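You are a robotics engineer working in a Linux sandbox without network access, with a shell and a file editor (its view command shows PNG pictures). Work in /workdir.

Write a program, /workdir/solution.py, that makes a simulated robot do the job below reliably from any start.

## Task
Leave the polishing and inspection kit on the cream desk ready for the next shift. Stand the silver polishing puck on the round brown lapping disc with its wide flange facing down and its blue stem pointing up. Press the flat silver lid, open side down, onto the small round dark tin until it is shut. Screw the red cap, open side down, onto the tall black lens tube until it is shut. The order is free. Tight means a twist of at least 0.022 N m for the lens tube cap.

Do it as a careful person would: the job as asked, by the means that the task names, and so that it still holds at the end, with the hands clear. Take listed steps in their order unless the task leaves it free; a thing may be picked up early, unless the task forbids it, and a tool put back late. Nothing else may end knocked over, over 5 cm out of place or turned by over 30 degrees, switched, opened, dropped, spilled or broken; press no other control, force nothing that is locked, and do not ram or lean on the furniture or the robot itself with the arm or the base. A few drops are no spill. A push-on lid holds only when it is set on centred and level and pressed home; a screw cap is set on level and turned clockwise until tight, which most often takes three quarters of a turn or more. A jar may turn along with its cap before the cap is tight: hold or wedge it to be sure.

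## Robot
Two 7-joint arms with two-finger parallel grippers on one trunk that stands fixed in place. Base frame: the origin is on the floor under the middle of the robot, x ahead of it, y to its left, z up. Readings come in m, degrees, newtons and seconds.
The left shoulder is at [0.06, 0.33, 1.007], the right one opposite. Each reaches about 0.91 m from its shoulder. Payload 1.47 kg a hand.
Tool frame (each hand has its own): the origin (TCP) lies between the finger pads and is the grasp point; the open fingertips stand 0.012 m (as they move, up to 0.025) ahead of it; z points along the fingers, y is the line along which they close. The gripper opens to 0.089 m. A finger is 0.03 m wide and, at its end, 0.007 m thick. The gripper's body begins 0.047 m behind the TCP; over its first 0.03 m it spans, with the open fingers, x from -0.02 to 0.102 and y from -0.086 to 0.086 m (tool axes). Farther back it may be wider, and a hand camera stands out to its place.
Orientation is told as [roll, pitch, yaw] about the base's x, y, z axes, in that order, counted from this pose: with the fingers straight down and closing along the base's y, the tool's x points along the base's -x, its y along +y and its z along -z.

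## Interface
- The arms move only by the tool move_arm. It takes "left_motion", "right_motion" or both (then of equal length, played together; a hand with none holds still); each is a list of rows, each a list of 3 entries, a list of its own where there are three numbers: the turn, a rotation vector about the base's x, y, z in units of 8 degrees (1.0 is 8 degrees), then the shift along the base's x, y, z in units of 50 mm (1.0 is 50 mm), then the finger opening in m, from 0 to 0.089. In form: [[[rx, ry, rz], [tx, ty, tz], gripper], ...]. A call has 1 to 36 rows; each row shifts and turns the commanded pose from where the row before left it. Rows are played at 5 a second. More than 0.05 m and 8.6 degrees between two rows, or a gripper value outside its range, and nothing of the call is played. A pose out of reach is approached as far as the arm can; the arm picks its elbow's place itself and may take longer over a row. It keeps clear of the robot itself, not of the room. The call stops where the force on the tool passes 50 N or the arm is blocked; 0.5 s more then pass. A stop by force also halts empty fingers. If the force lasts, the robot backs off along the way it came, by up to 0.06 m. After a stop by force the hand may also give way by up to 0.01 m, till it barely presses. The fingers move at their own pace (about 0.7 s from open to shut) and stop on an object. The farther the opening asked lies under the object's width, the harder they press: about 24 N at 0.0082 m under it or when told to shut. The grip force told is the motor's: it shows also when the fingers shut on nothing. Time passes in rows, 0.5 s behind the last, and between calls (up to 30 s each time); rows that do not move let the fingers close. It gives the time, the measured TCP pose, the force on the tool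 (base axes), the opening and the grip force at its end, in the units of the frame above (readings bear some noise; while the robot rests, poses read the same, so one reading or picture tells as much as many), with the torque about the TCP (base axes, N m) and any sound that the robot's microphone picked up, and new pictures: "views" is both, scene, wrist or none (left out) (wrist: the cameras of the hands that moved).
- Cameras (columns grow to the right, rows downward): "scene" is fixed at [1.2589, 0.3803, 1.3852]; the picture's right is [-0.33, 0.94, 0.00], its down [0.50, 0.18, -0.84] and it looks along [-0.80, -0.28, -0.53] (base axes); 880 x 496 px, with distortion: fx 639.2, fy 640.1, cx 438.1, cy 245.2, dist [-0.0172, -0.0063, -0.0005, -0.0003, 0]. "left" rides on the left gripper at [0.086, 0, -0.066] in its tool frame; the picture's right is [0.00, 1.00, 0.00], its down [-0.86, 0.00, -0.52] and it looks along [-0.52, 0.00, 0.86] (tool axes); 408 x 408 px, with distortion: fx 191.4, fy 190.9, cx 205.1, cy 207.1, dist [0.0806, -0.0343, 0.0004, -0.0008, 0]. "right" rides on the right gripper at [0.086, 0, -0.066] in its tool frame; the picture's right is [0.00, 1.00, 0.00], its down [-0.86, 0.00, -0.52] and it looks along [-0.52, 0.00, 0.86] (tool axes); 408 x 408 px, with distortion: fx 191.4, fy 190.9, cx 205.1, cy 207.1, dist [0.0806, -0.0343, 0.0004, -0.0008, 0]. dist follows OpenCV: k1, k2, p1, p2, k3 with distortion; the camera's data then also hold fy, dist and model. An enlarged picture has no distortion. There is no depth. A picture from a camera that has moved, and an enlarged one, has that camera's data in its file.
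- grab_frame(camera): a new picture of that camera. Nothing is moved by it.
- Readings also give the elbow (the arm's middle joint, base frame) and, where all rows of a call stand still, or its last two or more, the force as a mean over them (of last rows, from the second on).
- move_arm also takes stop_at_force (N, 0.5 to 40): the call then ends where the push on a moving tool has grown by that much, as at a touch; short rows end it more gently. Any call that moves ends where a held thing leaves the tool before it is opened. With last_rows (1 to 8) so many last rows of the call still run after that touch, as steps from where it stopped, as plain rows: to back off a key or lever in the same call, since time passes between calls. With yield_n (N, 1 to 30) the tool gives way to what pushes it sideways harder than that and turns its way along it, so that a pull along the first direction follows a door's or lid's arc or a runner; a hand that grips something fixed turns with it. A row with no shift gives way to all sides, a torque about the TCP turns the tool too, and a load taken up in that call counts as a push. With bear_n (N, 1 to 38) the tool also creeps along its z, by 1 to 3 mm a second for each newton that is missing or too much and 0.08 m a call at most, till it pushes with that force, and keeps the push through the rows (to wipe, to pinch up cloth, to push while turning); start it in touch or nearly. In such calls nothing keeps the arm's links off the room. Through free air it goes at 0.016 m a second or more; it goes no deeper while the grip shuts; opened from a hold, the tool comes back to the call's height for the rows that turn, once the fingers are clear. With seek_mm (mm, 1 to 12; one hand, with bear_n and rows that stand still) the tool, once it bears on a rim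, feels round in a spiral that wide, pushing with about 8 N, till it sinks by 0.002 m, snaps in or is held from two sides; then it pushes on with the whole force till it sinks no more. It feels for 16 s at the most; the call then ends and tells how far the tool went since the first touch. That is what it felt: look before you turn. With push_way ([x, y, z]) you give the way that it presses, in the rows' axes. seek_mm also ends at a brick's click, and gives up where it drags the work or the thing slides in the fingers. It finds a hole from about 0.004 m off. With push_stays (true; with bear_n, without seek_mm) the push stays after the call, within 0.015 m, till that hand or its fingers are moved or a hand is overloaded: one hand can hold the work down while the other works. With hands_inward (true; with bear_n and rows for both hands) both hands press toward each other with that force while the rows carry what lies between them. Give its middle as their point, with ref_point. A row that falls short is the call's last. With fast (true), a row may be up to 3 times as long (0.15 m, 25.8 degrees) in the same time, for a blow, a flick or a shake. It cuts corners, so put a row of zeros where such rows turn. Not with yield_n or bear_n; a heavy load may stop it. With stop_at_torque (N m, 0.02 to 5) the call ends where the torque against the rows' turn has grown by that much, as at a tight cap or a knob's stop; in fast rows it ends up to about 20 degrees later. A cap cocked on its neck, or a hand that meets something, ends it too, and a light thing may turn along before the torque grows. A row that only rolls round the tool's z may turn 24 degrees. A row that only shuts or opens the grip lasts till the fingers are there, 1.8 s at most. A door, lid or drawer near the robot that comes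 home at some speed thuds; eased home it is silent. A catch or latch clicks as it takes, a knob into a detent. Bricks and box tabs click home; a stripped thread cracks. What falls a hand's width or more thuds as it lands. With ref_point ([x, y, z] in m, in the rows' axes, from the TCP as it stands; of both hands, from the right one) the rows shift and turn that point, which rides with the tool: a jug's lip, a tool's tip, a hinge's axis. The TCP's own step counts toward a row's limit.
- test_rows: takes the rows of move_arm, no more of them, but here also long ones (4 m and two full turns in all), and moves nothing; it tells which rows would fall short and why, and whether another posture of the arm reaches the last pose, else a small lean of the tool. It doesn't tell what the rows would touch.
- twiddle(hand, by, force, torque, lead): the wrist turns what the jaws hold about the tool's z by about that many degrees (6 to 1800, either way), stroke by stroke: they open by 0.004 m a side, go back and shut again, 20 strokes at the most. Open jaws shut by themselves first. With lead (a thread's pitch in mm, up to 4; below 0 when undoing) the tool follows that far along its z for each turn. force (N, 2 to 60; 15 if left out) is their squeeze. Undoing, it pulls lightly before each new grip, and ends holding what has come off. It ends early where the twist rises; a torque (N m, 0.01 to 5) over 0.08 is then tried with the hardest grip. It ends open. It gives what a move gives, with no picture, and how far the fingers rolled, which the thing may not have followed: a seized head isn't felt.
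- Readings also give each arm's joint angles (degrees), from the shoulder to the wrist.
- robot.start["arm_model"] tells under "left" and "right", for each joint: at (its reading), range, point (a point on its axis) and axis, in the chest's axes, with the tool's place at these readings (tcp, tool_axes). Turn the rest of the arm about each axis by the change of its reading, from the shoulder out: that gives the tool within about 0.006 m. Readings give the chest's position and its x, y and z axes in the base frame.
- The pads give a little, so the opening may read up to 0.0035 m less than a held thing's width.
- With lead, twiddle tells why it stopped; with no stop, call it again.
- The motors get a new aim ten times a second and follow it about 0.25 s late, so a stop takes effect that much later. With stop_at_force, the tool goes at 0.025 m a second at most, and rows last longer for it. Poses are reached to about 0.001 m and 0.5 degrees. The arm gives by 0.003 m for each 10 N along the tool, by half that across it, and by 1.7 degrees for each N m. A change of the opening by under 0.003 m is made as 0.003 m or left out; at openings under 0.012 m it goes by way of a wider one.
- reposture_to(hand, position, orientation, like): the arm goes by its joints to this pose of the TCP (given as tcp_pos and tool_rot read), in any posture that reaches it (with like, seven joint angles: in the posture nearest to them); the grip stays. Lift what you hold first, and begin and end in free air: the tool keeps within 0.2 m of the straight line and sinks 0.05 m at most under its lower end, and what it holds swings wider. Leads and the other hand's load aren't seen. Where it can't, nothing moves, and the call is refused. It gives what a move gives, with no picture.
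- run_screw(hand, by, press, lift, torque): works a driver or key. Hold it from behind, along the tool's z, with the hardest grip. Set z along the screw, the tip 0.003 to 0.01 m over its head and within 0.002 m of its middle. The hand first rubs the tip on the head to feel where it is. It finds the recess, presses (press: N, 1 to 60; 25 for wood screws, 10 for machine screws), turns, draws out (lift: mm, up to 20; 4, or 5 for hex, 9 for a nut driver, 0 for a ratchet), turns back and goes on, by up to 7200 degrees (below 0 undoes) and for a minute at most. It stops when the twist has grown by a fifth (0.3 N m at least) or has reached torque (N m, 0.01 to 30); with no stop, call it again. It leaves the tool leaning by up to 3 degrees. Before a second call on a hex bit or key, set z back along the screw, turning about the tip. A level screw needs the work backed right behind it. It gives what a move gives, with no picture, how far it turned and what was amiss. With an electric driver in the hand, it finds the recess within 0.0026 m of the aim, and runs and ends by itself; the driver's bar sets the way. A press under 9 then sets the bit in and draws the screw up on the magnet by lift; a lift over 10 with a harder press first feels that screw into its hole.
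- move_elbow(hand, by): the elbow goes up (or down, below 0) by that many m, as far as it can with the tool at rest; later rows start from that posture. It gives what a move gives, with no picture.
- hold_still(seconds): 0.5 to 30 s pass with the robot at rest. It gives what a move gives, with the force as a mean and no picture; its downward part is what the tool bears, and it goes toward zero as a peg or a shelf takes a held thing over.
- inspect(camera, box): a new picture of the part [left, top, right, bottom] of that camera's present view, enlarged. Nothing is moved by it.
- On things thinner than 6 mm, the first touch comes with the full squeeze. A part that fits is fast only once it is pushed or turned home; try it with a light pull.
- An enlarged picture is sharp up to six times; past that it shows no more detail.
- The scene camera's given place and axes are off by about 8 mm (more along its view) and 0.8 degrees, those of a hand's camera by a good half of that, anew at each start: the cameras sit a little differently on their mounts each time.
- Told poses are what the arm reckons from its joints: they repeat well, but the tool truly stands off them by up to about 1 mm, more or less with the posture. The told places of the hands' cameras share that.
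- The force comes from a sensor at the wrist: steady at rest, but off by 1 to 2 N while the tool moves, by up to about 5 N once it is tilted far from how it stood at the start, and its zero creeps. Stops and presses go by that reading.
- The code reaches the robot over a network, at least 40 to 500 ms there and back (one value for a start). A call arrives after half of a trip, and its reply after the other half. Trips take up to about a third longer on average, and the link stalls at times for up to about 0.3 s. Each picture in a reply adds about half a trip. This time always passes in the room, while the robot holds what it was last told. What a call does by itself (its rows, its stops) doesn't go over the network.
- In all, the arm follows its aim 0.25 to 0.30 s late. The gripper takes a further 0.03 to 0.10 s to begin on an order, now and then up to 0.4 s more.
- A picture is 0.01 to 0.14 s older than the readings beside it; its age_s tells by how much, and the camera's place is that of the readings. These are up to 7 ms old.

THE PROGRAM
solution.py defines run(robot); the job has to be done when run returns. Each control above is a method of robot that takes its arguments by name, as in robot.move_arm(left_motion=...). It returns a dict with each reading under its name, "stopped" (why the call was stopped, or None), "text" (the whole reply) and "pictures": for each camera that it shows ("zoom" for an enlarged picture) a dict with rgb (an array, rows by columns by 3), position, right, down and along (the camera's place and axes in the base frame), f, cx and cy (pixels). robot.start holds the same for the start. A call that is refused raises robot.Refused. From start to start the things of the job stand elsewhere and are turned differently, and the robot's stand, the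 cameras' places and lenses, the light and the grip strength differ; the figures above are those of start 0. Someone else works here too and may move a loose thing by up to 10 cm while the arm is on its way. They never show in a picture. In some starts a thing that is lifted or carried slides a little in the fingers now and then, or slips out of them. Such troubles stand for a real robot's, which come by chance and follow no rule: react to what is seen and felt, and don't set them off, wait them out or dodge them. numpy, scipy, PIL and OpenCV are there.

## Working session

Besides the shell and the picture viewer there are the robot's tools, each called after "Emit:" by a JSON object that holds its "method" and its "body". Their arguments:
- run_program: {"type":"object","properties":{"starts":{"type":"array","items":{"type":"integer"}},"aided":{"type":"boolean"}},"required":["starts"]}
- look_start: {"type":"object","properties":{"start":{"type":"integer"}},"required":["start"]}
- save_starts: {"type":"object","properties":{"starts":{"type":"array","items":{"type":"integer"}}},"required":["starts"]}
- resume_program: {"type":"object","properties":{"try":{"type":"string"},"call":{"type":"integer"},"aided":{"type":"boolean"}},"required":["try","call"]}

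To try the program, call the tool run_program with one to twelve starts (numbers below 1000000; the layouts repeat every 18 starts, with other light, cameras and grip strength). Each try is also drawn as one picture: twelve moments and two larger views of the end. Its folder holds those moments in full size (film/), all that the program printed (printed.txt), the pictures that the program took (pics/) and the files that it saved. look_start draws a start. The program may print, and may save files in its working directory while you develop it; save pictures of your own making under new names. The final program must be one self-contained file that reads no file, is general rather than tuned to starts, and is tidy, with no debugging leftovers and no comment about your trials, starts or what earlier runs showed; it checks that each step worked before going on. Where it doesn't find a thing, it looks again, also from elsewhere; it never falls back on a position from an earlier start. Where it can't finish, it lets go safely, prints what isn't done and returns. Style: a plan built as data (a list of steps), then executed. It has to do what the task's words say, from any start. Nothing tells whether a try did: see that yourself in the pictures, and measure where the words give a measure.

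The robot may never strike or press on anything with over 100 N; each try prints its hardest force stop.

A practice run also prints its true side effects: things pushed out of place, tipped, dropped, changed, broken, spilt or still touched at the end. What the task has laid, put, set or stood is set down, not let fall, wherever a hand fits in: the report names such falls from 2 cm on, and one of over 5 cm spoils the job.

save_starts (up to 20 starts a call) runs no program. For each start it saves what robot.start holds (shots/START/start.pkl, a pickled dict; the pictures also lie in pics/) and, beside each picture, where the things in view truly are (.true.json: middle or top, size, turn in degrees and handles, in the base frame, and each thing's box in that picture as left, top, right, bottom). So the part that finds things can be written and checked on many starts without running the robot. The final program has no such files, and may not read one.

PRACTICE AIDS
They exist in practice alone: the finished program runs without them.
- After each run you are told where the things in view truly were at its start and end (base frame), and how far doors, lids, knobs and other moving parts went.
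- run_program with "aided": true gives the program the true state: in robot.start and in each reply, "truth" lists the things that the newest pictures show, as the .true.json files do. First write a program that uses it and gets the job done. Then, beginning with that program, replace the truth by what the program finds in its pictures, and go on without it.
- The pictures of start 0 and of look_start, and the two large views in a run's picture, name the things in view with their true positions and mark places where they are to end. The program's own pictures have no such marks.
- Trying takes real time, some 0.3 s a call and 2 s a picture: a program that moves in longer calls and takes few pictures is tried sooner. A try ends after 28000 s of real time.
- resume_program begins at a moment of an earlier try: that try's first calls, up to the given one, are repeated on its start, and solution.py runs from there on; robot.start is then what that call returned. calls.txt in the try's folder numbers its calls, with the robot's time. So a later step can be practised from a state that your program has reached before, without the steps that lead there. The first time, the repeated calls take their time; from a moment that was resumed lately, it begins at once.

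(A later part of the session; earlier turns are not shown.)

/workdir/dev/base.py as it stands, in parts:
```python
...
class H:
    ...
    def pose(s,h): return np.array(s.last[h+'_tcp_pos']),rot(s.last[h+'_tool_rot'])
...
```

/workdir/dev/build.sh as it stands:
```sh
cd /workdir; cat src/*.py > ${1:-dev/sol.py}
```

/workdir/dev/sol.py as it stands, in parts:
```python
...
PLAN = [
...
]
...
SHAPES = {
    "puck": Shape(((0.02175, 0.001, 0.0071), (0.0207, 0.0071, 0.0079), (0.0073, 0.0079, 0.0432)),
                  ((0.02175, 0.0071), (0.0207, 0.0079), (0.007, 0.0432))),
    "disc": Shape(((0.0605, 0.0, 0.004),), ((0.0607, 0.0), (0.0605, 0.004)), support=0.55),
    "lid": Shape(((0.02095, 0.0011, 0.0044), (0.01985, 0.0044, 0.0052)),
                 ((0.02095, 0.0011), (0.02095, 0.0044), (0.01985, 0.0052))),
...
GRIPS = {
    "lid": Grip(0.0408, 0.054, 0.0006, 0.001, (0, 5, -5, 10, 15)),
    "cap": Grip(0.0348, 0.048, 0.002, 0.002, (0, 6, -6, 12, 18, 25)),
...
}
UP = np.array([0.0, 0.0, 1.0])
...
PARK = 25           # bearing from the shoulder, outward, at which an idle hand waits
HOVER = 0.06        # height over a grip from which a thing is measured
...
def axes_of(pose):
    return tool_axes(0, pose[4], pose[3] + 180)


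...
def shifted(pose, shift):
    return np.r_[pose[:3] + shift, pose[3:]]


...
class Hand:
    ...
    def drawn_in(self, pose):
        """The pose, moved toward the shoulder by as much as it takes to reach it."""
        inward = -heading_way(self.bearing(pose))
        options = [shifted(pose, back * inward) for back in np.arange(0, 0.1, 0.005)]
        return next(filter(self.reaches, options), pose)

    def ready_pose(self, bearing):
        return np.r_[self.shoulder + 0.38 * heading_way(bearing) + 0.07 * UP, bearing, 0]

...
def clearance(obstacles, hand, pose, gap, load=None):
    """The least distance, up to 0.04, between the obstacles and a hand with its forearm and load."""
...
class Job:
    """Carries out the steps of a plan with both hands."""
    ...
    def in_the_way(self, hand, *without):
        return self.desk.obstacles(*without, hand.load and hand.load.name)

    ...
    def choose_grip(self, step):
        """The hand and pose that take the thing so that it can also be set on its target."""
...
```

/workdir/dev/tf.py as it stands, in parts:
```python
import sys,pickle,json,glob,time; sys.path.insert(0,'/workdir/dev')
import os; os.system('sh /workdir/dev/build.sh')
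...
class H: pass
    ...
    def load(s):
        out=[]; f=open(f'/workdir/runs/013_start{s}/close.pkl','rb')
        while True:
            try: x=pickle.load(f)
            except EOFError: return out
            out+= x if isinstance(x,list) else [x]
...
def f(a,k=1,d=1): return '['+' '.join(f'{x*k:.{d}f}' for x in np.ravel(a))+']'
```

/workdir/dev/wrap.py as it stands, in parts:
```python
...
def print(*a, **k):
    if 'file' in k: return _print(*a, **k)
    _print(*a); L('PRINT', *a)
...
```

View /tmp/m.png

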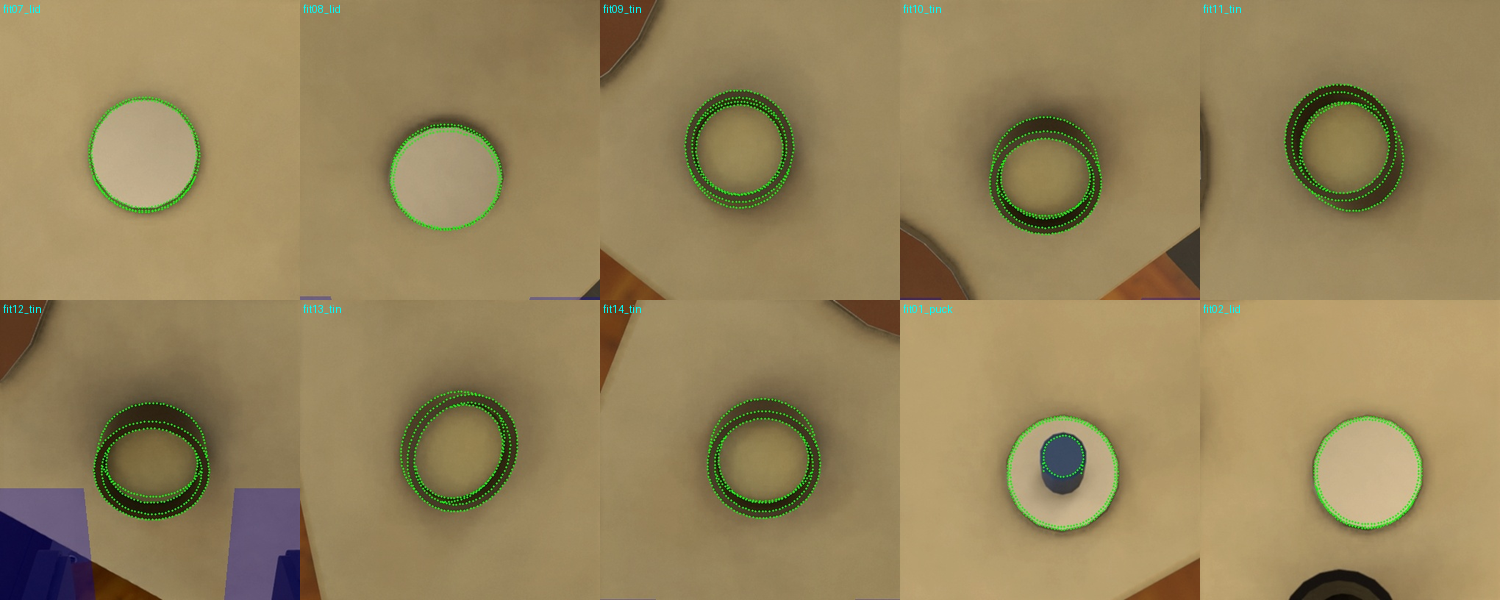

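```bash
cd /workdir && cat > dev/sim.py <<'E'
import sys; sys.path.insert(0,'/workdir/dev')
from tf import *
class R:
    Refused=RuntimeError
    start=pickle.load(open('/workdir/shots/0/start.pkl','rb'))
def put(h,pose): h.pose=np.array(pose,float); h.tcp=h.pose[:3]; h.axes=axes_of(h.pose)
def job_of(p):
    sw,wanted,dv=pickle.load(open(p,'rb')); j=Job(R(),PLAN); vars(j.desk).update(dv)
    for h in j.hands: put(h,h.ready_pose(PARK*h.side))
    return j,sw
def hmap(j,scale=3):
    c=j.desk.clutter; H=np.zeros((130,320))
    ij=((c[:,:2]-[0.35,-0.8])/0.005).astype(int); ok=(ij>=0).all(1)&(ij<H.shape).all(1)
    np.maximum.at(H,tuple(ij[ok].T),c[ok,2]-j.desk.height)
    im=cv2.applyColorMap((np.clip(H/0.35,0,1)*255).astype(np.uint8),cv2.COLORMAP_TURBO); im[H==0]=255
    im=cv2.resize(im,None,fx=scale,fy=scale,interpolation=cv2.INTER_NEAREST)
    for n,p in j.desk.places.items():
        q=((p[:2]-[0.35,-0.8])/0.005*scale).astype(int)[::-1]; cv2.circle(im,tuple(q.tolist()),int(SHAPES[n].radius/0.005*scale),(0,0,0),1); cv2.putText(im,n,tuple(q.tolist()),0,0.4,(0,0,255))
    return im
E
python - <<'E'
import sys; sys.path.insert(0,'/workdir/dev')
from sim import *
ims=[]
for k,st in ((2,1),(3,2),(4,1)):
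    j,sw=job_of(f'/workdir/runs/019_start20/digest{k}.pkl'); step=PLAN[st]; ims.append(hmap(j))
    h,p=j.choose_grip(step); h.gap=h.opening=GRIPS[step.thing].opening; ob=j.in_the_way(h)
    print(k,h.name,f(p,1,3),[round(1000*clearance(ob,h,h.drawn_in(shifted(p,(HOVER+r)*UP)),h.gap)) for r in np.arange(0,0.12,0.01)])
cv2.imwrite('/tmp/m.png',np.vstack(ims))
E
grep "GRIP puck" runs/019_start20/log.txt
```

```text
2 right [0.691 -0.402 0.782 103.770 25.000] [35, 35, 35, 35, 35, 36, 35, 35, 35, 36, 37, 40]
3 left [0.838 -0.036 0.794 -35.332 48.000] [22, 22, 22, 22, 22, 22, 22, 23, 24, 27, 30, 35]
4 right [0.690 -0.399 0.777 -6.224 0.000] [40, 40, 40, 40, 40, 40, 40, 40, 40, 40, 40, 40]
   GRIP puck left [-35.3 48.0] bearing -25 room 15.5 0.4s
   GRIP puck left [-25.3 48.0] bearing -25 room 24.7 0.5s
   GRIP puck left [-43.3 20.0] bearing -23 room 23.5 0.6s
   GRIP puck left [-20.5 0.0] bearing -20 room 35.5 0.8s
```

View /tmp/m.png

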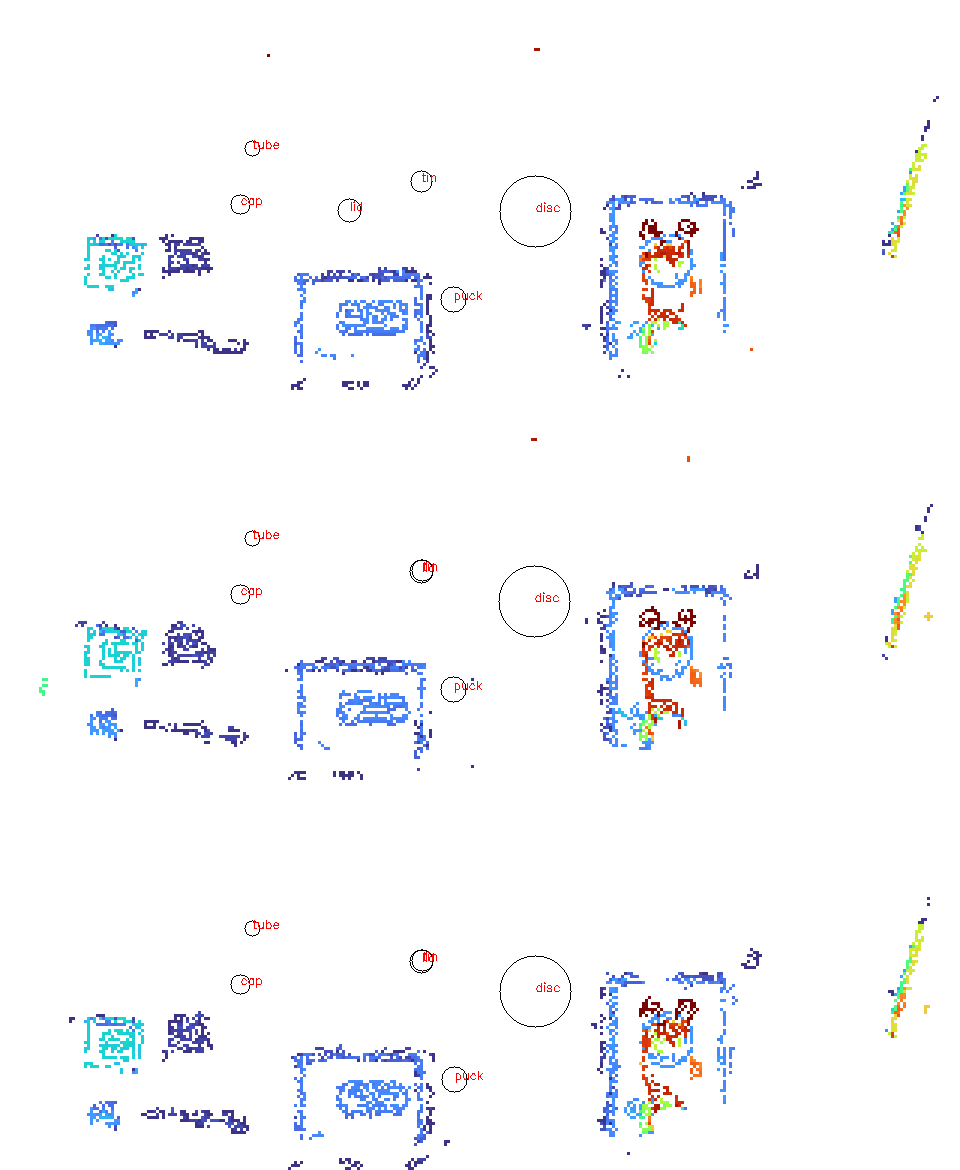

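```bash
cd /workdir && wc -l src/* && cat src/10_head.py src/20_view.py
```

```text
  209 src/10_head.py
  190 src/20_view.py
  110 src/30_fit.py
  189 src/40_hand.py
  115 src/50_room.py
  314 src/60_job.py
 1127 total
"""Leaves the polishing and inspection kit ready: puck on the disc, tin shut, lens tube capped.

The hand cameras survey the desk, which gives the places of the six things and a map of what
else stands there. Each step of PLAN then picks a hand and a grip that reach and stay clear,
measures again from close by before every contact, and checks its own result.
Lengths are in metres and angles in degrees, in the robot's base frame unless said otherwise.
"""
import itertools
from dataclasses import dataclass

import cv2
import numpy as np
from scipy import ndimage
from scipy.optimize import least_squares
from scipy.spatial import cKDTree
from scipy.spatial.transform import Rotation


@dataclass(frozen=True)
class Step:
    """Set `thing` on `onto`, centred within `tolerance`, then do the Job method named by `finish`."""
    words: str
    thing: str
    onto: str
    tolerance: float
    finish: str


PLAN = [
    Step("press the lid onto the tin", "lid", "tin", 0.0016, "press"),
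    Step("screw the cap onto the lens tube", "cap", "tube", 0.002, "screw"),
    Step("stand the puck on the lapping disc", "puck", "disc", 0.015, "leave"),
]


@dataclass(frozen=True)
class Shape:
    """A round thing: cylinders (radius, foot, top), edges that show (radius, height), the radius
    of an open mouth, the share of its edges that a picture has to bear out, and whether it is
    known by its red outline alone."""
    solids: tuple
    rings: tuple
    mouth: float = 0.0
    support: float = 0.72
    red: bool = False

    @property
    def radius(self):
        return max(solid[0] for solid in self.solids)

    @property
    def height(self):
        return max(solid[2] for solid in self.solids)


SHAPES = {
    "puck": Shape(((0.02175, 0.001, 0.0071), (0.0207, 0.0071, 0.0079), (0.0073, 0.0079, 0.0432)),
                  ((0.02175, 0.0071), (0.0207, 0.0079), (0.007, 0.0432))),
    "disc": Shape(((0.0605, 0.0, 0.004),), ((0.0607, 0.0), (0.0605, 0.004)), support=0.55),
    "lid": Shape(((0.02095, 0.0011, 0.0044), (0.01985, 0.0044, 0.0052)),
                 ((0.02095, 0.0011), (0.02095, 0.0044), (0.01985, 0.0052))),
    "tin": Shape(((0.01985, 0.001, 0.016),),
                 ((0.01985, 0.001), (0.01985, 0.016), (0.0173, 0.016), (0.0162, 0.0104)), mouth=0.0171),
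    "cap": Shape(((0.0175, 0.0012, 0.01115),), ((0.01765, 0.0012), (0.0175, 0.01115)), red=True),
    "tube": Shape(((0.0149, 0.0, 0.1),), ((0.0149, 0.0), (0.01495, 0.1), (0.01235, 0.1))),
}


@dataclass(frozen=True)
class Grip:
    """How a thing is held: its width, the opening to approach with, the fingertips' height over
    its foot, how high its foot comes to rest over its target, and the tilts the tool may have."""
    width: float
    opening: float
    tips: float
    seat: float
    tilts: tuple

    def offset(self, tilt):
        """The held thing's foot in the tool frame; tilted fingers hold it near their low corner."""
        aside, sin, cos = np.clip(tilt / 1000, -0.008, 0.008), np.sin(np.radians(tilt)), np.cos(np.radians(tilt))
        below = self.tips + (0.016 - abs(aside)) * abs(sin)
        return np.array([-aside - below * sin, 0, tip_ahead(self.width) + below * cos])


GRIPS = {
    "lid": Grip(0.0408, 0.054, 0.0006, 0.001, (0, 5, -5, 10, 15)),
    "cap": Grip(0.0348, 0.048, 0.002, 0.002, (0, 6, -6, 12, 18, 25)),
    "puck": Grip(0.0155, 0.032, 0.014, 0.0, (0, 10, 20, 30, 40, 48)),
}

UP = np.array([0.0, 0.0, 1.0])
TOOL_DOWN = np.diag([-1.0, 1.0, -1.0])
SIDES = {"left": 1, "right": -1}
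ROUNDS = 8          # tries for each step
PARK = 25           # bearing from the shoulder, outward, at which an idle hand waits
HOVER = 0.06        # height over a grip from which a thing is measured
TRANSIT = 0.16      # height of an empty hand's TCP over the desk while it travels
MARGIN = 0.012      # room that a travelling hand keeps
BEAR = 13           # newtons on the cap while it is turned
LEAN = 0.25         # how far a downward push has to lean toward the shoulder to stay in place
TIGHT = 0.035       # twist in newton metres at which the cap counts as shut

# The hand behind the palm, as (low corner, high corner) in the tool frame: housing, its side box,
# the wrist, the camera and its bracket.
HAND_BOXES = np.array([
    ((-0.033, -0.052, -0.15), (0.037, 0.052, -0.08)),
    ((-0.056, -0.018, -0.119), (-0.03, 0.018, -0.083)),
    ((-0.04, -0.053, -0.29), (0.04, 0.04, -0.12)),
    ((0.072, -0.024, -0.1), (0.11, 0.024, -0.064)),
    ((0.03, -0.024, -0.125), (0.09, 0.024, -0.088)),
])

# Swing of the heading, tilt, and where the thing's top lies in the tool frame.
CALIBRATION_VIEWS = (
    (0, 25, (0.02, 0.0, 0.22)),
    (-80, 0, (0.0, 0.0, 0.15)),
    (-40, 25, (0.07, -0.05, 0.15)),
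    (0, 0, (0.0, 0.0, 0.08)),
    (40, 0, (0.05, 0.06, 0.15)),
    (80, 0, (0.0, 0.0, 0.15)),
)


class Trouble(Exception):
    """Something did not go as expected; the step has to look again and start over."""


class Missing(Trouble):
    """A thing is not to be seen where it was expected."""

    def __init__(self, name):
        super().__init__(f"the {name} is not where it was expected")
        self.name = name


# ----------------------------------------------------------------------------------- geometry
# A pose is (x, y, z, heading, tilt): the TCP, the direction in which the camera stands out from
# the fingers, and how far the fingers lean from straight down toward that direction.

def ramp(value, low, high):
    return np.clip((value - low) / (high - low), 0, 1)


def turn(vector):
    """The rotation matrix of a rotation vector given in degrees."""
    return Rotation.from_rotvec(vector, degrees=True).as_matrix()


def tool_axes(roll, pitch, yaw):
    return Rotation.from_euler("xyz", [roll, pitch, yaw], degrees=True).as_matrix() @ TOOL_DOWN


def axes_of(pose):
    return tool_axes(0, pose[4], pose[3] + 180)


def heading_way(heading):
    return np.array([np.cos(np.radians(heading)), np.sin(np.radians(heading)), 0.0])


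def pose_for(point, offset, heading, tilt):
    """The pose that brings a point of the tool frame, `offset`, to `point`."""
    return np.r_[point - tool_axes(0, tilt, heading + 180) @ offset, heading, tilt]


def shifted(pose, shift):
    return np.r_[pose[:3] + shift, pose[3:]]


def at_height(pose, z):
    return np.r_[pose[:2], z, pose[3:]]


def between(start, goal, pace):
    """Poses from start (left out) to goal, at most `pace` and 7.5 degrees apart."""
    count = max(np.linalg.norm((goal - start)[:3]) / pace, np.linalg.norm((goal - start)[3:]) / 7.5)
    return list(np.linspace(start, goal, int(count) + 2)[1:])


def surface_points(shape, grown=0.0):
    """Points on the walls of a thing that stands at the origin."""
    ring = np.array([heading_way(angle) for angle in range(0, 360, 15)])
    return np.vstack([(radius + grown) * ring + z * UP for radius, foot, top in shape.solids
                      for z in np.linspace(foot, top, int((top - foot) / 0.01) + 2)])


def slack(name):
    """How far a held thing can slide down before it leaves the fingers."""
    return SHAPES[name].height - GRIPS[name].tips


def tip_ahead(gap):
    """How far the fingertips stand ahead of the TCP; they swing on links of 55 mm."""
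    return np.sqrt(0.055 ** 2 - (gap / 2 - 0.009) ** 2) - 0.03


def finger_boxes(gap):
    """Fingers, their links and the palm as (low corner, high corner) boxes in the tool frame."""
    tip, half = tip_ahead(gap), gap / 2
    knuckle = np.array([half + 0.014, tip - 0.039])
    corner = np.array([np.interp(gap, [0, 0.06, 0.089], v)
                       for v in ([0.053, 0.078, 0.087], [-0.036, -0.052, -0.064])])
    spans = [(half, half + 0.007, tip - 0.04, tip), (half, half + 0.0135, -0.047, tip - 0.0095)]
    for a, b in itertools.pairwise(np.linspace(knuckle, corner, 5)):
        spans.append((half, b[0], min(-0.047, b[1] - 0.022), a[1]))
    boxes = [((-0.016, y0, z0), (0.016, y1, z1)) for y0, y1, z0, z1 in spans]
    boxes += [((-0.016, -y1, z0), (0.016, -y0, z1)) for y0, y1, z0, z1 in spans]
    return np.array(boxes + [((-0.023, -0.052, -0.08), (0.031, 0.052, -0.047))])


# ---------------------------------------------------------------------------------- pictures

class View:
    """An undistorted picture with its camera, and a mask of what the hand does not cover."""

    def __init__(self, picture, hand):
        rgb, f = picture["rgb"], picture["f"]
        self.K = np.array([[f, 0, picture["cx"]], [0, picture.get("fy", f), picture["cy"]], [0, 0, 1.0]])
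        free = np.full(rgb.shape[:2], 255, np.uint8)
        if "dist" in picture:
            rgb, free = (cv2.undistort(a, self.K, np.array(picture["dist"], float)) for a in (rgb, free))
        self.log, self.free = np.log(rgb.astype(np.float32) + 20), free == 255
        u, _, vt = np.linalg.svd([picture["right"], picture["down"], picture["along"]])
        self.R, self.origin = u @ vt, np.array(picture["position"], float)
        if hand.mount is not None:
            self.origin = self.origin + self.R.T @ hand.mount[:3]
            self.R = turn(hand.mount[3:]).T @ self.R
        margin = 0.007 if hand.mount is None else 0.0012
        for low, high in finger_boxes(hand.gap):
            corners = np.array(list(itertools.product(*zip(low - margin, high + margin))))
            self.cover(hand.tcp + corners @ hand.axes.T)

    def cover(self, points):
        """Masks out what a convex body with these corners hides."""
        pixels = self.project(points[(points - self.origin) @ self.R[2] > 0.005])
        self.free = cv2.fillConvexPoly(self.free.astype(np.uint8), cv2.convexHull(pixels.astype(np.int32)), 0) > 0

    def project(self, points):
        q = (np.asarray(points) - self.origin) @ (self.K @ self.R).T
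        return q[..., :2] / np.maximum(q[..., 2:], 1e-4)

    def slopes(self, blur, red):
        """The slopes of colour, or of redness, along columns and rows; a sharp edge reads its step."""
        blur, log = max(blur, 0.8), np.dstack([self.log[..., 0] - self.log[..., 1]] * 3) / 3 if red else self.log
        smooth = cv2.GaussianBlur(log, (0, 0), blur) * np.float32(np.hypot(blur, 1) * 2.5 / 8)
        return cv2.Sobel(smooth, -1, 1, 0), cv2.Sobel(smooth, -1, 0, 1)

    def plane(self, z):
        """The homography from (x, y) on the level plane at height z into the picture."""
        x0, y0, z0 = self.origin
        return self.K @ self.R @ np.array([[1, 0, -x0], [0, 1, -y0], [0, 0, z - z0]])

    def on_plane(self, pixels, z):
        rays = np.c_[pixels, np.ones(len(pixels))] @ np.linalg.inv(self.K @ self.R).T
        return self.origin + rays * ((z - self.origin[2]) / rays[:, 2])[:, None]


def edge_cloud(views):
    """The edges in pictures from one moving camera, as points in space (a sweep of level planes)."""
    features = []
    for view in views:
        log = cv2.GaussianBlur(view.log, (0, 0), 0.8)
        log = log - np.median(log[:len(log) // 2].reshape(-1, 3), 0)
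        grey = log.mean(2)
        feature = np.dstack([grey, 2 * (log[..., 0] - log[..., 2]),
                             cv2.Sobel(grey, -1, 1, 0) / 2, cv2.Sobel(grey, -1, 0, 1) / 2])
        feature[~ndimage.binary_erosion(view.free, iterations=2)] = 9
        features.append(feature)
    eye = np.mean([view.origin[2] for view in views])
    heights = eye - 1 / np.linspace(1 / 0.68, 1 / 0.14, 200)
    patch = np.array(list(itertools.product((-2, 0, 2), repeat=2)))
    clouds = []
    for view, feature in zip(views, features):
        slopes = (feature[..., 2:] * 1000).astype(np.int16)
        edges = cv2.Canny(slopes[..., 0].copy(), slopes[..., 1].copy(), 50, 90, L2gradient=True)
        pixels = np.argwhere((edges > 0) & ndimage.binary_erosion(view.free, iterations=6))[:, ::-1]
        pixels = pixels[(view.on_plane(pixels, heights[0])[:, 0] > 0.38) & (pixels.sum(1) % 2 == 0)]
        patches = pixels[:, None] + patch
        own = feature[patches[..., 1], patches[..., 0]]
        near = np.argsort([np.linalg.norm(v.origin - view.origin) for v in views])[1:5]
        cost = np.zeros((len(heights), len(near), len(pixels)), np.float32)
        for (k, z), (n, j) in itertools.product(enumerate(heights), enumerate(near)):
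            there = cv2.perspectiveTransform(patches.astype(np.float32),
                                             views[j].plane(z) @ np.linalg.inv(view.plane(z)))
            other = cv2.remap(features[j], there, None, cv2.INTER_LINEAR, borderValue=(9, 9, 9, 9))
            cost[k, n] = np.minimum(cv2.absdiff(other, own), 0.5).reshape(len(pixels), -1).mean(1)
        cost = np.sort(cost, 1)[:, :2].mean(1)
        best = cost.argmin(0)
        rival = np.where(abs(np.arange(len(heights))[:, None] - best) > 5, cost, 9).min(0)
        sure = (cost.min(0) < 0.75 * rival) & (best > 0) & (best < len(heights) - 1)
        clouds.append(view.on_plane(pixels[sure], heights[best[sure]]))
    trees = [cKDTree(cloud) for cloud in clouds]
    return np.vstack([cloud[sum(tree.query(cloud)[0] < 0.006 for tree in trees) >= 2] for cloud in clouds])


def commonest_level(cloud):
    """The height at which most edges lie, which is about that of the desk."""
    levels = np.arange(cloud[:, 2].min(), cloud[:, 2].max(), 0.001)
    counts = np.array([np.sum(abs(cloud[:, 2] - z) < 0.005) for z in levels])
    return float(levels[counts.argmax()]) - 0.003


class TopView:
    """Top views of the desk, merged from several pictures, in which the things are searched."""
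    CELL = 0.002
    CORNER = np.array([0.4, -0.76])
    SIZE = (310, 700)

    def __init__(self, views, desk):
        self.views, self.desk, self.levels = views, desk, {}
        self.cream = []
        for view in views:
            top = self._warp(view, 0.0)[::4, ::4].reshape(-1, 3)
            top = top[~np.isnan(top[:, 0])]
            pale = top[(top[:, 0] - top[:, 2] < 0.9) & (top[:, 0] - top[:, 1] < 0.35)]
            pale = pale if len(pale) else view.log.reshape(-1, 3)
            self.cream.append(np.median(pale[pale[:, 1] >= np.percentile(pale[:, 1], 30)], 0))

    def _warp(self, view, height):
        cells = np.array([[0, self.CELL, self.CORNER[0]], [self.CELL, 0, self.CORNER[1]], [0, 0, 1]])
        matrix = view.plane(self.desk + height) @ cells
        log = np.where(view.free[..., None], view.log, np.nan).astype(np.float32)
        top = cv2.warpPerspective(log, matrix, self.SIZE[::-1], borderValue=(np.nan,) * 3,
                                  flags=cv2.INTER_LINEAR | cv2.WARP_INVERSE_MAP)
        rows, columns = np.ogrid[:self.SIZE[0], :self.SIZE[1]]
        top[matrix[2, 0] * columns + matrix[2, 1] * rows + matrix[2, 2] < 0.02] = np.nan
        return top

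    def colours(self, height):
        """Lightness, redness and blueness against the desk's cream, on a plane above the desk."""
        if height not in self.levels:
            tops = np.sort([self._warp(v, height) - c for v, c in zip(self.views, self.cream)], 0)
            count = (~np.isnan(tops)).sum(0, keepdims=True)
            middle = sum(np.take_along_axis(tops, np.maximum(count - k, 0) // 2, 0)[0] for k in (0, 1)) / 2
            red, green, blue = np.nan_to_num(middle).transpose(2, 0, 1)
            self.levels[height] = ((red + green + blue) / 3, red - green, blue - (red + green) / 2)
        return self.levels[height]

    def _sectors(self, image, inner, outer, count=8):
        """The means of an image over the sectors of a ring round each cell."""
        reach = int(outer / self.CELL) + 1
        x, y = np.mgrid[-reach:reach + 1, -reach:reach + 1] * self.CELL
        ring = (np.hypot(x, y) >= inner) & (np.hypot(x, y) <= outer)
        sector = (np.arctan2(y, x) / (2 * np.pi) * count).round() % count
        kernels = [(ring & (sector == k)).astype(np.float32) for k in range(count)]
        return np.array([cv2.filter2D(image.astype(np.float32), -1, k / k.sum()) for k in kernels])

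    def _spot(self, image, inside, outside, spare=1):
        """By how much a round patch outdoes its surroundings in all but `spare` directions."""
        return np.sort(self._sectors(image, *inside) - self._sectors(image, *outside), 0)[spare]

    def score(self, name):
        """About 1 where the thing stands on the desk or on the disc, about 0 elsewhere."""
        def core(image, radius):
            return self._sectors(image, 0, radius, 1)[0]

        light, red, blue = self.colours(0.005)
        stem = self._spot(ramp(self.colours(0.038)[2], 0.2, 0.55), (0.001, 0.005), (0.013, 0.019), 2)
        brown = ramp(red, 0.12, 0.24) * ramp(-red, -0.8, -0.65) * ramp(blue, -0.5, -0.35)
        disc = self._spot(brown, (0.035, 0.056), (0.064, 0.074), 2)
        if name == "cap":
            score = self._spot(ramp(self.colours(0.012)[1], 0.45, 0.75), (0.004, 0.014), (0.022, 0.028))
        elif name == "disc":
            score = disc
        elif name == "tube":
            dark = [ramp(-self.colours(height)[0], 0.7, 1.1) for height in (0.1, 0.05, 0.005)]
            top = self._spot(dark[0], (0.003, 0.012), (0.019, 0.024), 3)
            score = np.minimum.reduce([top, core(dark[1], 0.009), core(dark[2], 0.009)])
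        elif name == "tin":
            light = self.colours(0.012)[0]
            outer = self._spot(light, (0.026, 0.031), (0.016, 0.021), 2)
            inner = self._spot(light, (0.002, 0.009), (0.016, 0.021), 1)
            wall = self._sectors(light, 0.016, 0.021, 1)[0]
            score = ramp(np.minimum(outer, inner), 0, 0.3) * ramp(wall, -1.3, -1.0)
        elif name == "puck":
            score = ramp(stem, 0, 0.7) * ramp(self._spot(blue, (0.01, 0.018), (0.025, 0.031), 2), -0.03, 0.08)
        else:
            score = ramp(self._spot(np.minimum(blue, 0.12), (0.006, 0.016), (0.024, 0.03), 1), 0, 0.1)
            score *= ramp(core(light, 0.016), -1.1, -0.8) * ramp(-ndimage.maximum_filter(stem, 15), -0.4, -0.2)
            score *= ramp(-self._sectors(blue, 0.0, 0.03, 1)[0], -0.25, -0.15)
            score *= ramp(-self._sectors(blue, 0.004, 0.019).max(0), -0.6, -0.45)
        light, red, blue = self.colours(0.005)
        cream = ramp(light, -0.7, -0.4) * ramp(-abs(red), -0.2, -0.1) * ramp(-abs(blue), -0.3, -0.15)
        ground = np.maximum(cream, core(disc > 0.5, 0.06) > 0.001)
        around = self._sectors(ground, SHAPES[name].radius + 0.006, SHAPES[name].radius + 0.02, 1)[0]
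        return cv2.GaussianBlur(score * ramp(around, 0.3, 0.7), (0, 0), 1.0)

    def find(self, name, doubts, near=None):
        """The score and the foot of a thing's likeliest place; doubted places count for less."""
        cells = self.CORNER + np.indices(self.SIZE).transpose(1, 2, 0) * self.CELL
        score = self.score(name) * ramp(-cells[..., 0], -1.0, -0.85)
        for place in doubts:
            score[np.linalg.norm(cells - place[:2], axis=2) < 0.02] *= 0.7
        if near is not None:
            score *= 0.4 + 0.6 * ramp(-np.linalg.norm(cells - near[:2], axis=2), -0.3, -0.12)
        best = np.unravel_index(score.argmax(), score.shape)
        patches, _ = ndimage.label(score >= 0.85 * score[best])
        return float(score[best]), np.append(cells[patches == patches[best]].mean(0), self.desk)
```

```bash
cd /workdir && cat src/30_fit.py src/40_hand.py
```

```text
# ------------------------------------------------------------------------- measuring a thing

@dataclass
class Sighting:
    """A thing in a view: its axis' ends, its lean toward x and y, and how well it fits."""
    view: View
    foot: np.ndarray
    top: np.ndarray
    lean: np.ndarray
    support: float


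def place_on(points, state):
    """Points of a thing's own frame in the base frame; its state is its foot and its lean."""
    return state[:3] + points @ turn([-state[4], state[3], 0]).T


def visible_edges(shape, state, eye):
    """Points on the edges of a shape that show from the eye, and the edges' directions there."""
    eye = (eye - state[:3]) @ turn([-state[4], state[3], 0])
    points, tangents = [], []
    for radius, height in shape.rings:
        angles = np.linspace(0, 2 * np.pi, int(np.clip(radius / 0.0002, 40, 120)), endpoint=False)
        points.append(np.c_[radius * np.cos(angles), radius * np.sin(angles), 0 * angles + height])
        tangents.append(np.c_[-np.sin(angles), np.cos(angles), 0 * angles])
    aside = np.linalg.norm(eye[:2])
    for (radius, foot, top), side in itertools.product(shape.solids, (1, -1)):
        if aside > 1.2 * radius:
            angle = np.arctan2(eye[1], eye[0]) + side * np.arccos(radius / aside)
            step = 0.0015 * np.linalg.norm(eye - top * UP) / aside
            heights = np.arange(foot + step, top - step, step)
            points.append([radius * np.cos(angle), radius * np.sin(angle), 0] + heights[:, None] * UP)
            tangents.append(np.tile(UP, (len(heights), 1)))
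    points, tangents = np.vstack(points), np.vstack(tangents)
    rays, shown = eye - points, np.ones(len(points), bool)
    for radius, foot, top in shape.solids:
        enter, leave = (np.maximum((z - points[:, 2]) / rays[:, 2], 0) for z in (foot, top))
        nearest = np.clip(-(points * rays)[:, :2].sum(1) / (rays[:, :2] ** 2).sum(1), enter, leave)
        passes = np.linalg.norm((points + nearest[:, None] * rays)[:, :2], axis=1)
        leaves = np.linalg.norm((points + leave[:, None] * rays)[:, :2], axis=1)
        shown &= (leave <= 0) | (passes > radius - 1e-6) | ((leaves < shape.mouth) & (enter <= 0))
    if shape.red:
        shown &= (points[:, 2] < shape.height) | (points[:, :2] @ eye[:2] < shape.radius ** 2)
    return points[shown], tangents[shown]


def fit_shape(view, shape, guess, freedoms):
    """Lays a shape's edges over a picture. Each freedom is the most by which the thing's state may
    differ from the guess in one way; the first two are plain shifts."""
    per_mm = view.K[0, 0] / ((guess[:3] + shape.height * UP - view.origin) @ view.R[2]) / 1000
    free = view.free.astype(np.float32)

    def outline(shares):
        state = guess + shares @ freedoms
        points, tangents = visible_edges(shape, state, view.origin)
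        pixels = view.project(place_on(points, state))
        along = view.project(place_on(points + 1e-4 * tangents, state)) - pixels
        return points, pixels, along[:, ::-1] * [1, -1] / np.linalg.norm(along, axis=1, keepdims=True)

    def contrast(slopes, spots, normals):
        """The step in colour across the edges at these spots, and whether the spots are in sight."""
        spots = spots.astype(np.float32)
        dx, dy, seen = (cv2.remap(image, spots, None, cv2.INTER_LINEAR) for image in (*slopes, free))
        step = np.linalg.norm(dx * normals[:, None, :1] + dy * normals[:, None, 1:], axis=2)
        return step * (seen == 1), seen == 1

    def search(middle, spans, blur):
        """The best of a grid of shares of the freedoms, spaced to suit the blur."""
        slopes, trials = view.slopes(blur * per_mm, shape.red), []
        steps = blur / sweeps
        grids = [np.unique(np.clip(m + step * np.arange(-(span // step), span // step + 1), -1, 1))
                 for m, span, step in zip(middle, spans, steps)]
        shifts = np.array(list(itertools.product(*grids[:2])))
        for rest in itertools.product(*grids[2:]):
            shares = np.r_[middle[:2], rest]
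            points, _, normals = outline(shares)
            spots = place_on(points, guess + shares @ freedoms)[:, None] + (shifts - middle[:2]) @ freedoms[:2, :3]
            step, seen = contrast(slopes, view.project(spots), normals)
            merit = np.where(seen, step / (step + 0.25), 0.3).mean(0)
            trials.append((merit.max(), *shifts[merit.argmax()], *rest))
        return np.array(max(trials)[1:])

    shares = np.zeros(len(freedoms))
    points, pixels, normals = outline(shares)
    moves = [((view.project(place_on(points, guess + way / 10)) - pixels) * normals).sum(1) for way in freedoms]
    sweeps = 10 * np.percentile(np.abs(moves), 90, axis=1) / per_mm
    shares = search(shares, np.ones(len(shares)), 1.0)
    shares = search(shares, 1.7 / sweeps, 0.4)
    slopes = view.slopes(0.17 * per_mm, shape.red)
    for span in (1.0, 0.8, 0.6, 0.6):
        points, pixels, normals = outline(shares)
        offsets = np.linspace(-1, 1, 31) * max(span * per_mm, 1.5)
        step, seen = contrast(slopes, pixels[:, None] + offsets[:, None] * normals[:, None], normals)
        peaks = (step > np.roll(step, 1, 1)) & (step >= np.roll(step, -1, 1)) & seen.all(1, keepdims=True)
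        merit = np.where(peaks, np.sqrt(step), 0) * np.hanning(len(offsets)) ** 0.5
        best = merit.argmax(1)
        strength = np.where(merit.max(1) > 0, step[np.arange(len(step)), best], 0)
        found, weights = pixels + offsets[best, None] * normals, np.minimum(strength / 0.2, 1)

        def misfit(trial):
            miss = ((view.project(place_on(points, guess + trial @ freedoms)) - found) * normals).sum(1) / per_mm
            return weights * np.arctan(miss / 0.4)

        shares = least_squares(lambda trial: np.r_[misfit(trial), trial], shares, bounds=(-1, 1)).x
    shown, state = seen.all(1), guess + shares @ freedoms
    borne_out = (strength > 0.08) & (abs(misfit(shares)) < 0.8 * weights)
    support = float(borne_out.sum() / max(shown.sum(), 0.35 * len(shown)))
    return Sighting(view, state[:3], place_on(shape.height * UP, state), state[3:], support)


# ------------------------------------------------------------------------------------- a hand

@dataclass
class Load:
    """What a hand holds: its name and its foot in the tool frame."""
    name: str
    offset: np.ndarray


class Hand:
    """One arm with its readings, its motions and its camera."""

    def __init__(self, robot, name):
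        self.robot, self.name, self.side = robot, name, SIDES[name]
        self.shoulder = np.array([0.06, 0.33 * self.side, 1.007])
        self.mount = self.load = None
        self._read(robot.start)
        self.opening = min(self.gap, 0.089)
        self.lens = View(robot.start["pictures"][name], self)
        self.lens.origin, self.lens.R = (self.lens.origin - self.tcp) @ self.axes, self.lens.R @ self.axes

    def _read(self, reply):
        roll, pitch, yaw = reply[f"{self.name}_tool_rot"]
        self.tcp, self.axes = np.array(reply[f"{self.name}_tcp_pos"]), tool_axes(roll, pitch, yaw)
        bearing = self.bearing(self.tcp)
        self.pose = np.r_[self.tcp, bearing + (yaw - bearing) % 360 - 180, pitch]
        self.gap = reply[f"{self.name}_finger_gap"]
        self.force = np.array(reply[f"{self.name}_ft_force"])
        self.torque = np.array(reply[f"{self.name}_wrist_torque"])
        return reply

    def bearing(self, point):
        return np.degrees(np.arctan2(point[1] - self.shoulder[1], point[0] - self.shoulder[0]))

    def reaches(self, pose):
        """Whether the wrist is near enough to the shoulder and its last joint is within range."""
        x, y, z = (pose[:3] - self.shoulder) @ axes_of(pose)
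        return np.hypot(np.hypot(x, y) - 0.076, z - 0.247) < 0.64 and abs(np.arctan2(y, x)) < 2.75

    def drawn_in(self, pose):
        """The pose, moved toward the shoulder by as much as it takes to reach it."""
        inward = -heading_way(self.bearing(pose))
        options = [shifted(pose, back * inward) for back in np.arange(0, 0.1, 0.005)]
        return next(filter(self.reaches, options), pose)

    def ready_pose(self, bearing):
        return np.r_[self.shoulder + 0.38 * heading_way(bearing) + 0.07 * UP, bearing, 0]

    def repose(self, pose):
        """Goes to a pose near the trunk by the joints, which also puts the elbow back on top."""
        like = [-self.side * self.bearing(pose), -20, 0, 115, 0, 85, 0]
        self._read(self.robot.reposture_to(hand=self.name, position=pose[:3].tolist(),
                                           orientation=[0, pose[4], pose[3] % 360 - 180], like=like))

    def play(self, poses, **options):
        """Moves through these poses, one a row. Returns the reply of the last call."""
        places = [self.tcp] + [pose[:3] for pose in poses]
        frames = [self.axes] + [axes_of(pose) for pose in poses]
        rows = [[(Rotation.from_matrix(b @ a.T).as_rotvec(degrees=True) / 8).tolist(),
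                 ((q - p) / 0.05).tolist(), self.opening]
                for p, q, a, b in zip(places, places[1:], frames, frames[1:])]
        for first in range(0, len(rows), 36):
            reply = self._read(self.robot.move_arm(**{f"{self.name}_motion": rows[first:first + 36]}, **options))
            if reply["stopped"]:
                break
        if self.load and self.gap < GRIPS[self.load.name].width - 0.006:
            name, self.load = self.load.name, None
            raise Trouble(f"the {name} slipped out of the fingers")
        return reply

    def move(self, *goals, guarded=False):
        """Moves in straight lines through free air; guarded, it goes slowly and stops at a touch."""
        pace = 0.005 if guarded else 0.02 if self.load else 0.035
        legs = itertools.pairwise([self.pose, *goals])
        reply = self.play([pose for start, goal in legs for pose in between(start, goal, pace)],
                          **({"stop_at_force": 5} if guarded else {}))
        if reply["stopped"]:
            raise Trouble(f"the {self.name} arm was stopped: {reply['stopped']}")

    def settle(self, goal):
        """Takes out what is left of an error after a move or a push."""
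        for _ in range(4):
            if np.linalg.norm(goal[:3] - self.tcp) < 0.0008 and abs(goal - self.pose)[3:].max() < 0.7:
                break
            self.move(goal)

    def touch_down(self, pose, early):
        """Sinks toward a pose, slowly from `early` above it on. Returns whether it felt a touch."""
        if self.tcp[2] > pose[2] + early + 0.002:
            self.move(shifted(pose, early * UP), guarded=True)
        self.settle(shifted(pose, early * UP))
        rows = between(self.pose, at_height(self.pose, pose[2] - 0.005), 0.0007)
        return bool(self.play(rows, stop_at_force=3)["stopped"])

    def push_way(self):
        """Down, and a little toward the shoulder, because the arm gives outward under a push."""
        return -UP - LEAN * heading_way(self.bearing(self.tcp))

    def bear(self, poses, force, **options):
        """Moves through these poses while pressing down."""
        return self.play(poses, bear_n=force, push_way=self.push_way().tolist(), **options)

    def ease_off(self):
        """Takes back what is left of a push."""
        self.move(shifted(self.pose, -0.0005 * max(self.force[2], 1) * self.push_way()))

    def round_about(self, offset, heading):
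        """The poses that turn the hand to this heading about the upright through a point of the tool."""
        headings = np.linspace(self.pose[3], heading, int(abs(heading - self.pose[3]) / 7.5) + 2)
        return [pose_for(self.tcp + self.axes @ offset, offset, each, self.pose[4]) for each in headings[1:]]

    def try_twist(self, angle):
        """Turns the held thing clockwise under a push. Returns the twist that it resists with."""
        def twist():
            return (self.torque + np.cross(self.tcp - self.load_foot(), self.force))[2]

        self.bear([self.pose] * 8, BEAR)
        before = twist()
        self.bear(self.round_about(self.load.offset, self.pose[3] - angle), BEAR)
        return twist() - before

    def grip(self, opening):
        self.opening = opening
        still = [[[0, 0, 0], [0, 0, 0], opening]] * 2
        self._read(self.robot.move_arm(**{f"{self.name}_motion": still}))

    def load_foot(self):
        return self.tcp + self.axes @ self.load.offset

    def view(self, reply, camera, of=None):
        """A picture as a view in which the held thing is masked, unless the picture is of it."""
        view = View(reply["pictures"][camera], self)
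        if self.load and self.load.name != of:
            view.cover(self.load_foot() + surface_points(SHAPES[self.load.name], 0.003))
        return view

    def look(self):
        return self.view(self.robot.grab_frame(camera=self.name), self.name)

    def close_up(self, name, foot, reach):
        """An enlarged view of the place where a thing is expected."""
        hull = foot + surface_points(SHAPES[name], reach)
        pixels = self.lens.project((hull - self.tcp) @ self.axes)
        size = len(self.lens.free)
        half = int(np.clip(np.ptp(pixels, axis=0).max() / 2 + 5, 34, size / 2))
        left, top = np.clip((pixels.min(0) + pixels.max(0)) / 2 - half, 0, size - 2 * half).astype(int).tolist()
        reply = self.robot.inspect(camera=self.name, box=[left, top, left + 2 * half, top + 2 * half])
        return self.view(reply, "zoom", name)

    def _fit(self, name, foot, freedoms):
        view = self.close_up(name, foot, np.linalg.norm(freedoms[0]))
        sighting = fit_shape(view, SHAPES[name], np.r_[foot, 0, 0], np.array(freedoms))
        if sighting.support < SHAPES[name].support:
            raise Missing(name)
        return sighting

    def measure(self, name, foot, reach=0.012, depth=0.002):
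        """Measures an upright thing that stands within `reach` of this foot and `depth` of its level."""
        ray = self.tcp + self.axes @ self.lens.origin - foot
        return self._fit(name, foot, [[reach, 0, 0, 0, 0], [0, reach, 0, 0, 0], [*depth * ray / ray[2], 0, 0]])

    def measure_load(self):
        """Measures how the held thing sits in the fingers, where it can only slide and swing."""
        ahead, aside = heading_way(self.pose[3]), heading_way(self.pose[3] + 90)
        freedoms = [[*0.007 * ahead, 0, 0], [*0.007 * UP, 0, 0], [0, 0, 0, *15 * ahead[:2]], [*0.0006 * aside, 0, 0]]
        foot = self._fit(self.load.name, self.load_foot() - 0.002 * UP, freedoms).foot
        if abs((foot - self.load_foot()) @ ahead) > 0.002:
            self.load.offset = (np.r_[foot[:2], self.load_foot()[2]] - self.tcp) @ self.axes

    def calibrate(self, name, sightings):
        """Finds how the camera sits on the hand from sightings of one thing out of several poses."""
        def misfit(unknown):
            shift, twist, top = unknown[:3], unknown[3:6], unknown[6:]
            misses = [shift / 0.005, twist / 0.6]
            for sighting in sightings:
                view = sighting.view
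                seen = view.R @ (sighting.top - view.origin)
                miss = turn(twist).T @ (view.R @ (top - view.origin) - shift) - seen
                misses.append((miss - 0.7 * seen * (miss @ seen) / (seen @ seen)) / 0.0002)
            return np.concatenate(misses)

        first = np.r_[np.zeros(6), np.mean([sighting.top for sighting in sightings], 0)]
        result = least_squares(misfit, first, loss="soft_l1", x_scale="jac")
        if np.percentile(abs(result.fun[6:]), 85) > 3:
            raise Trouble(f"the views of the {name} do not agree")
        self.mount = result.x[:6]
        return result.x[6:] - SHAPES[name].height * UP
```

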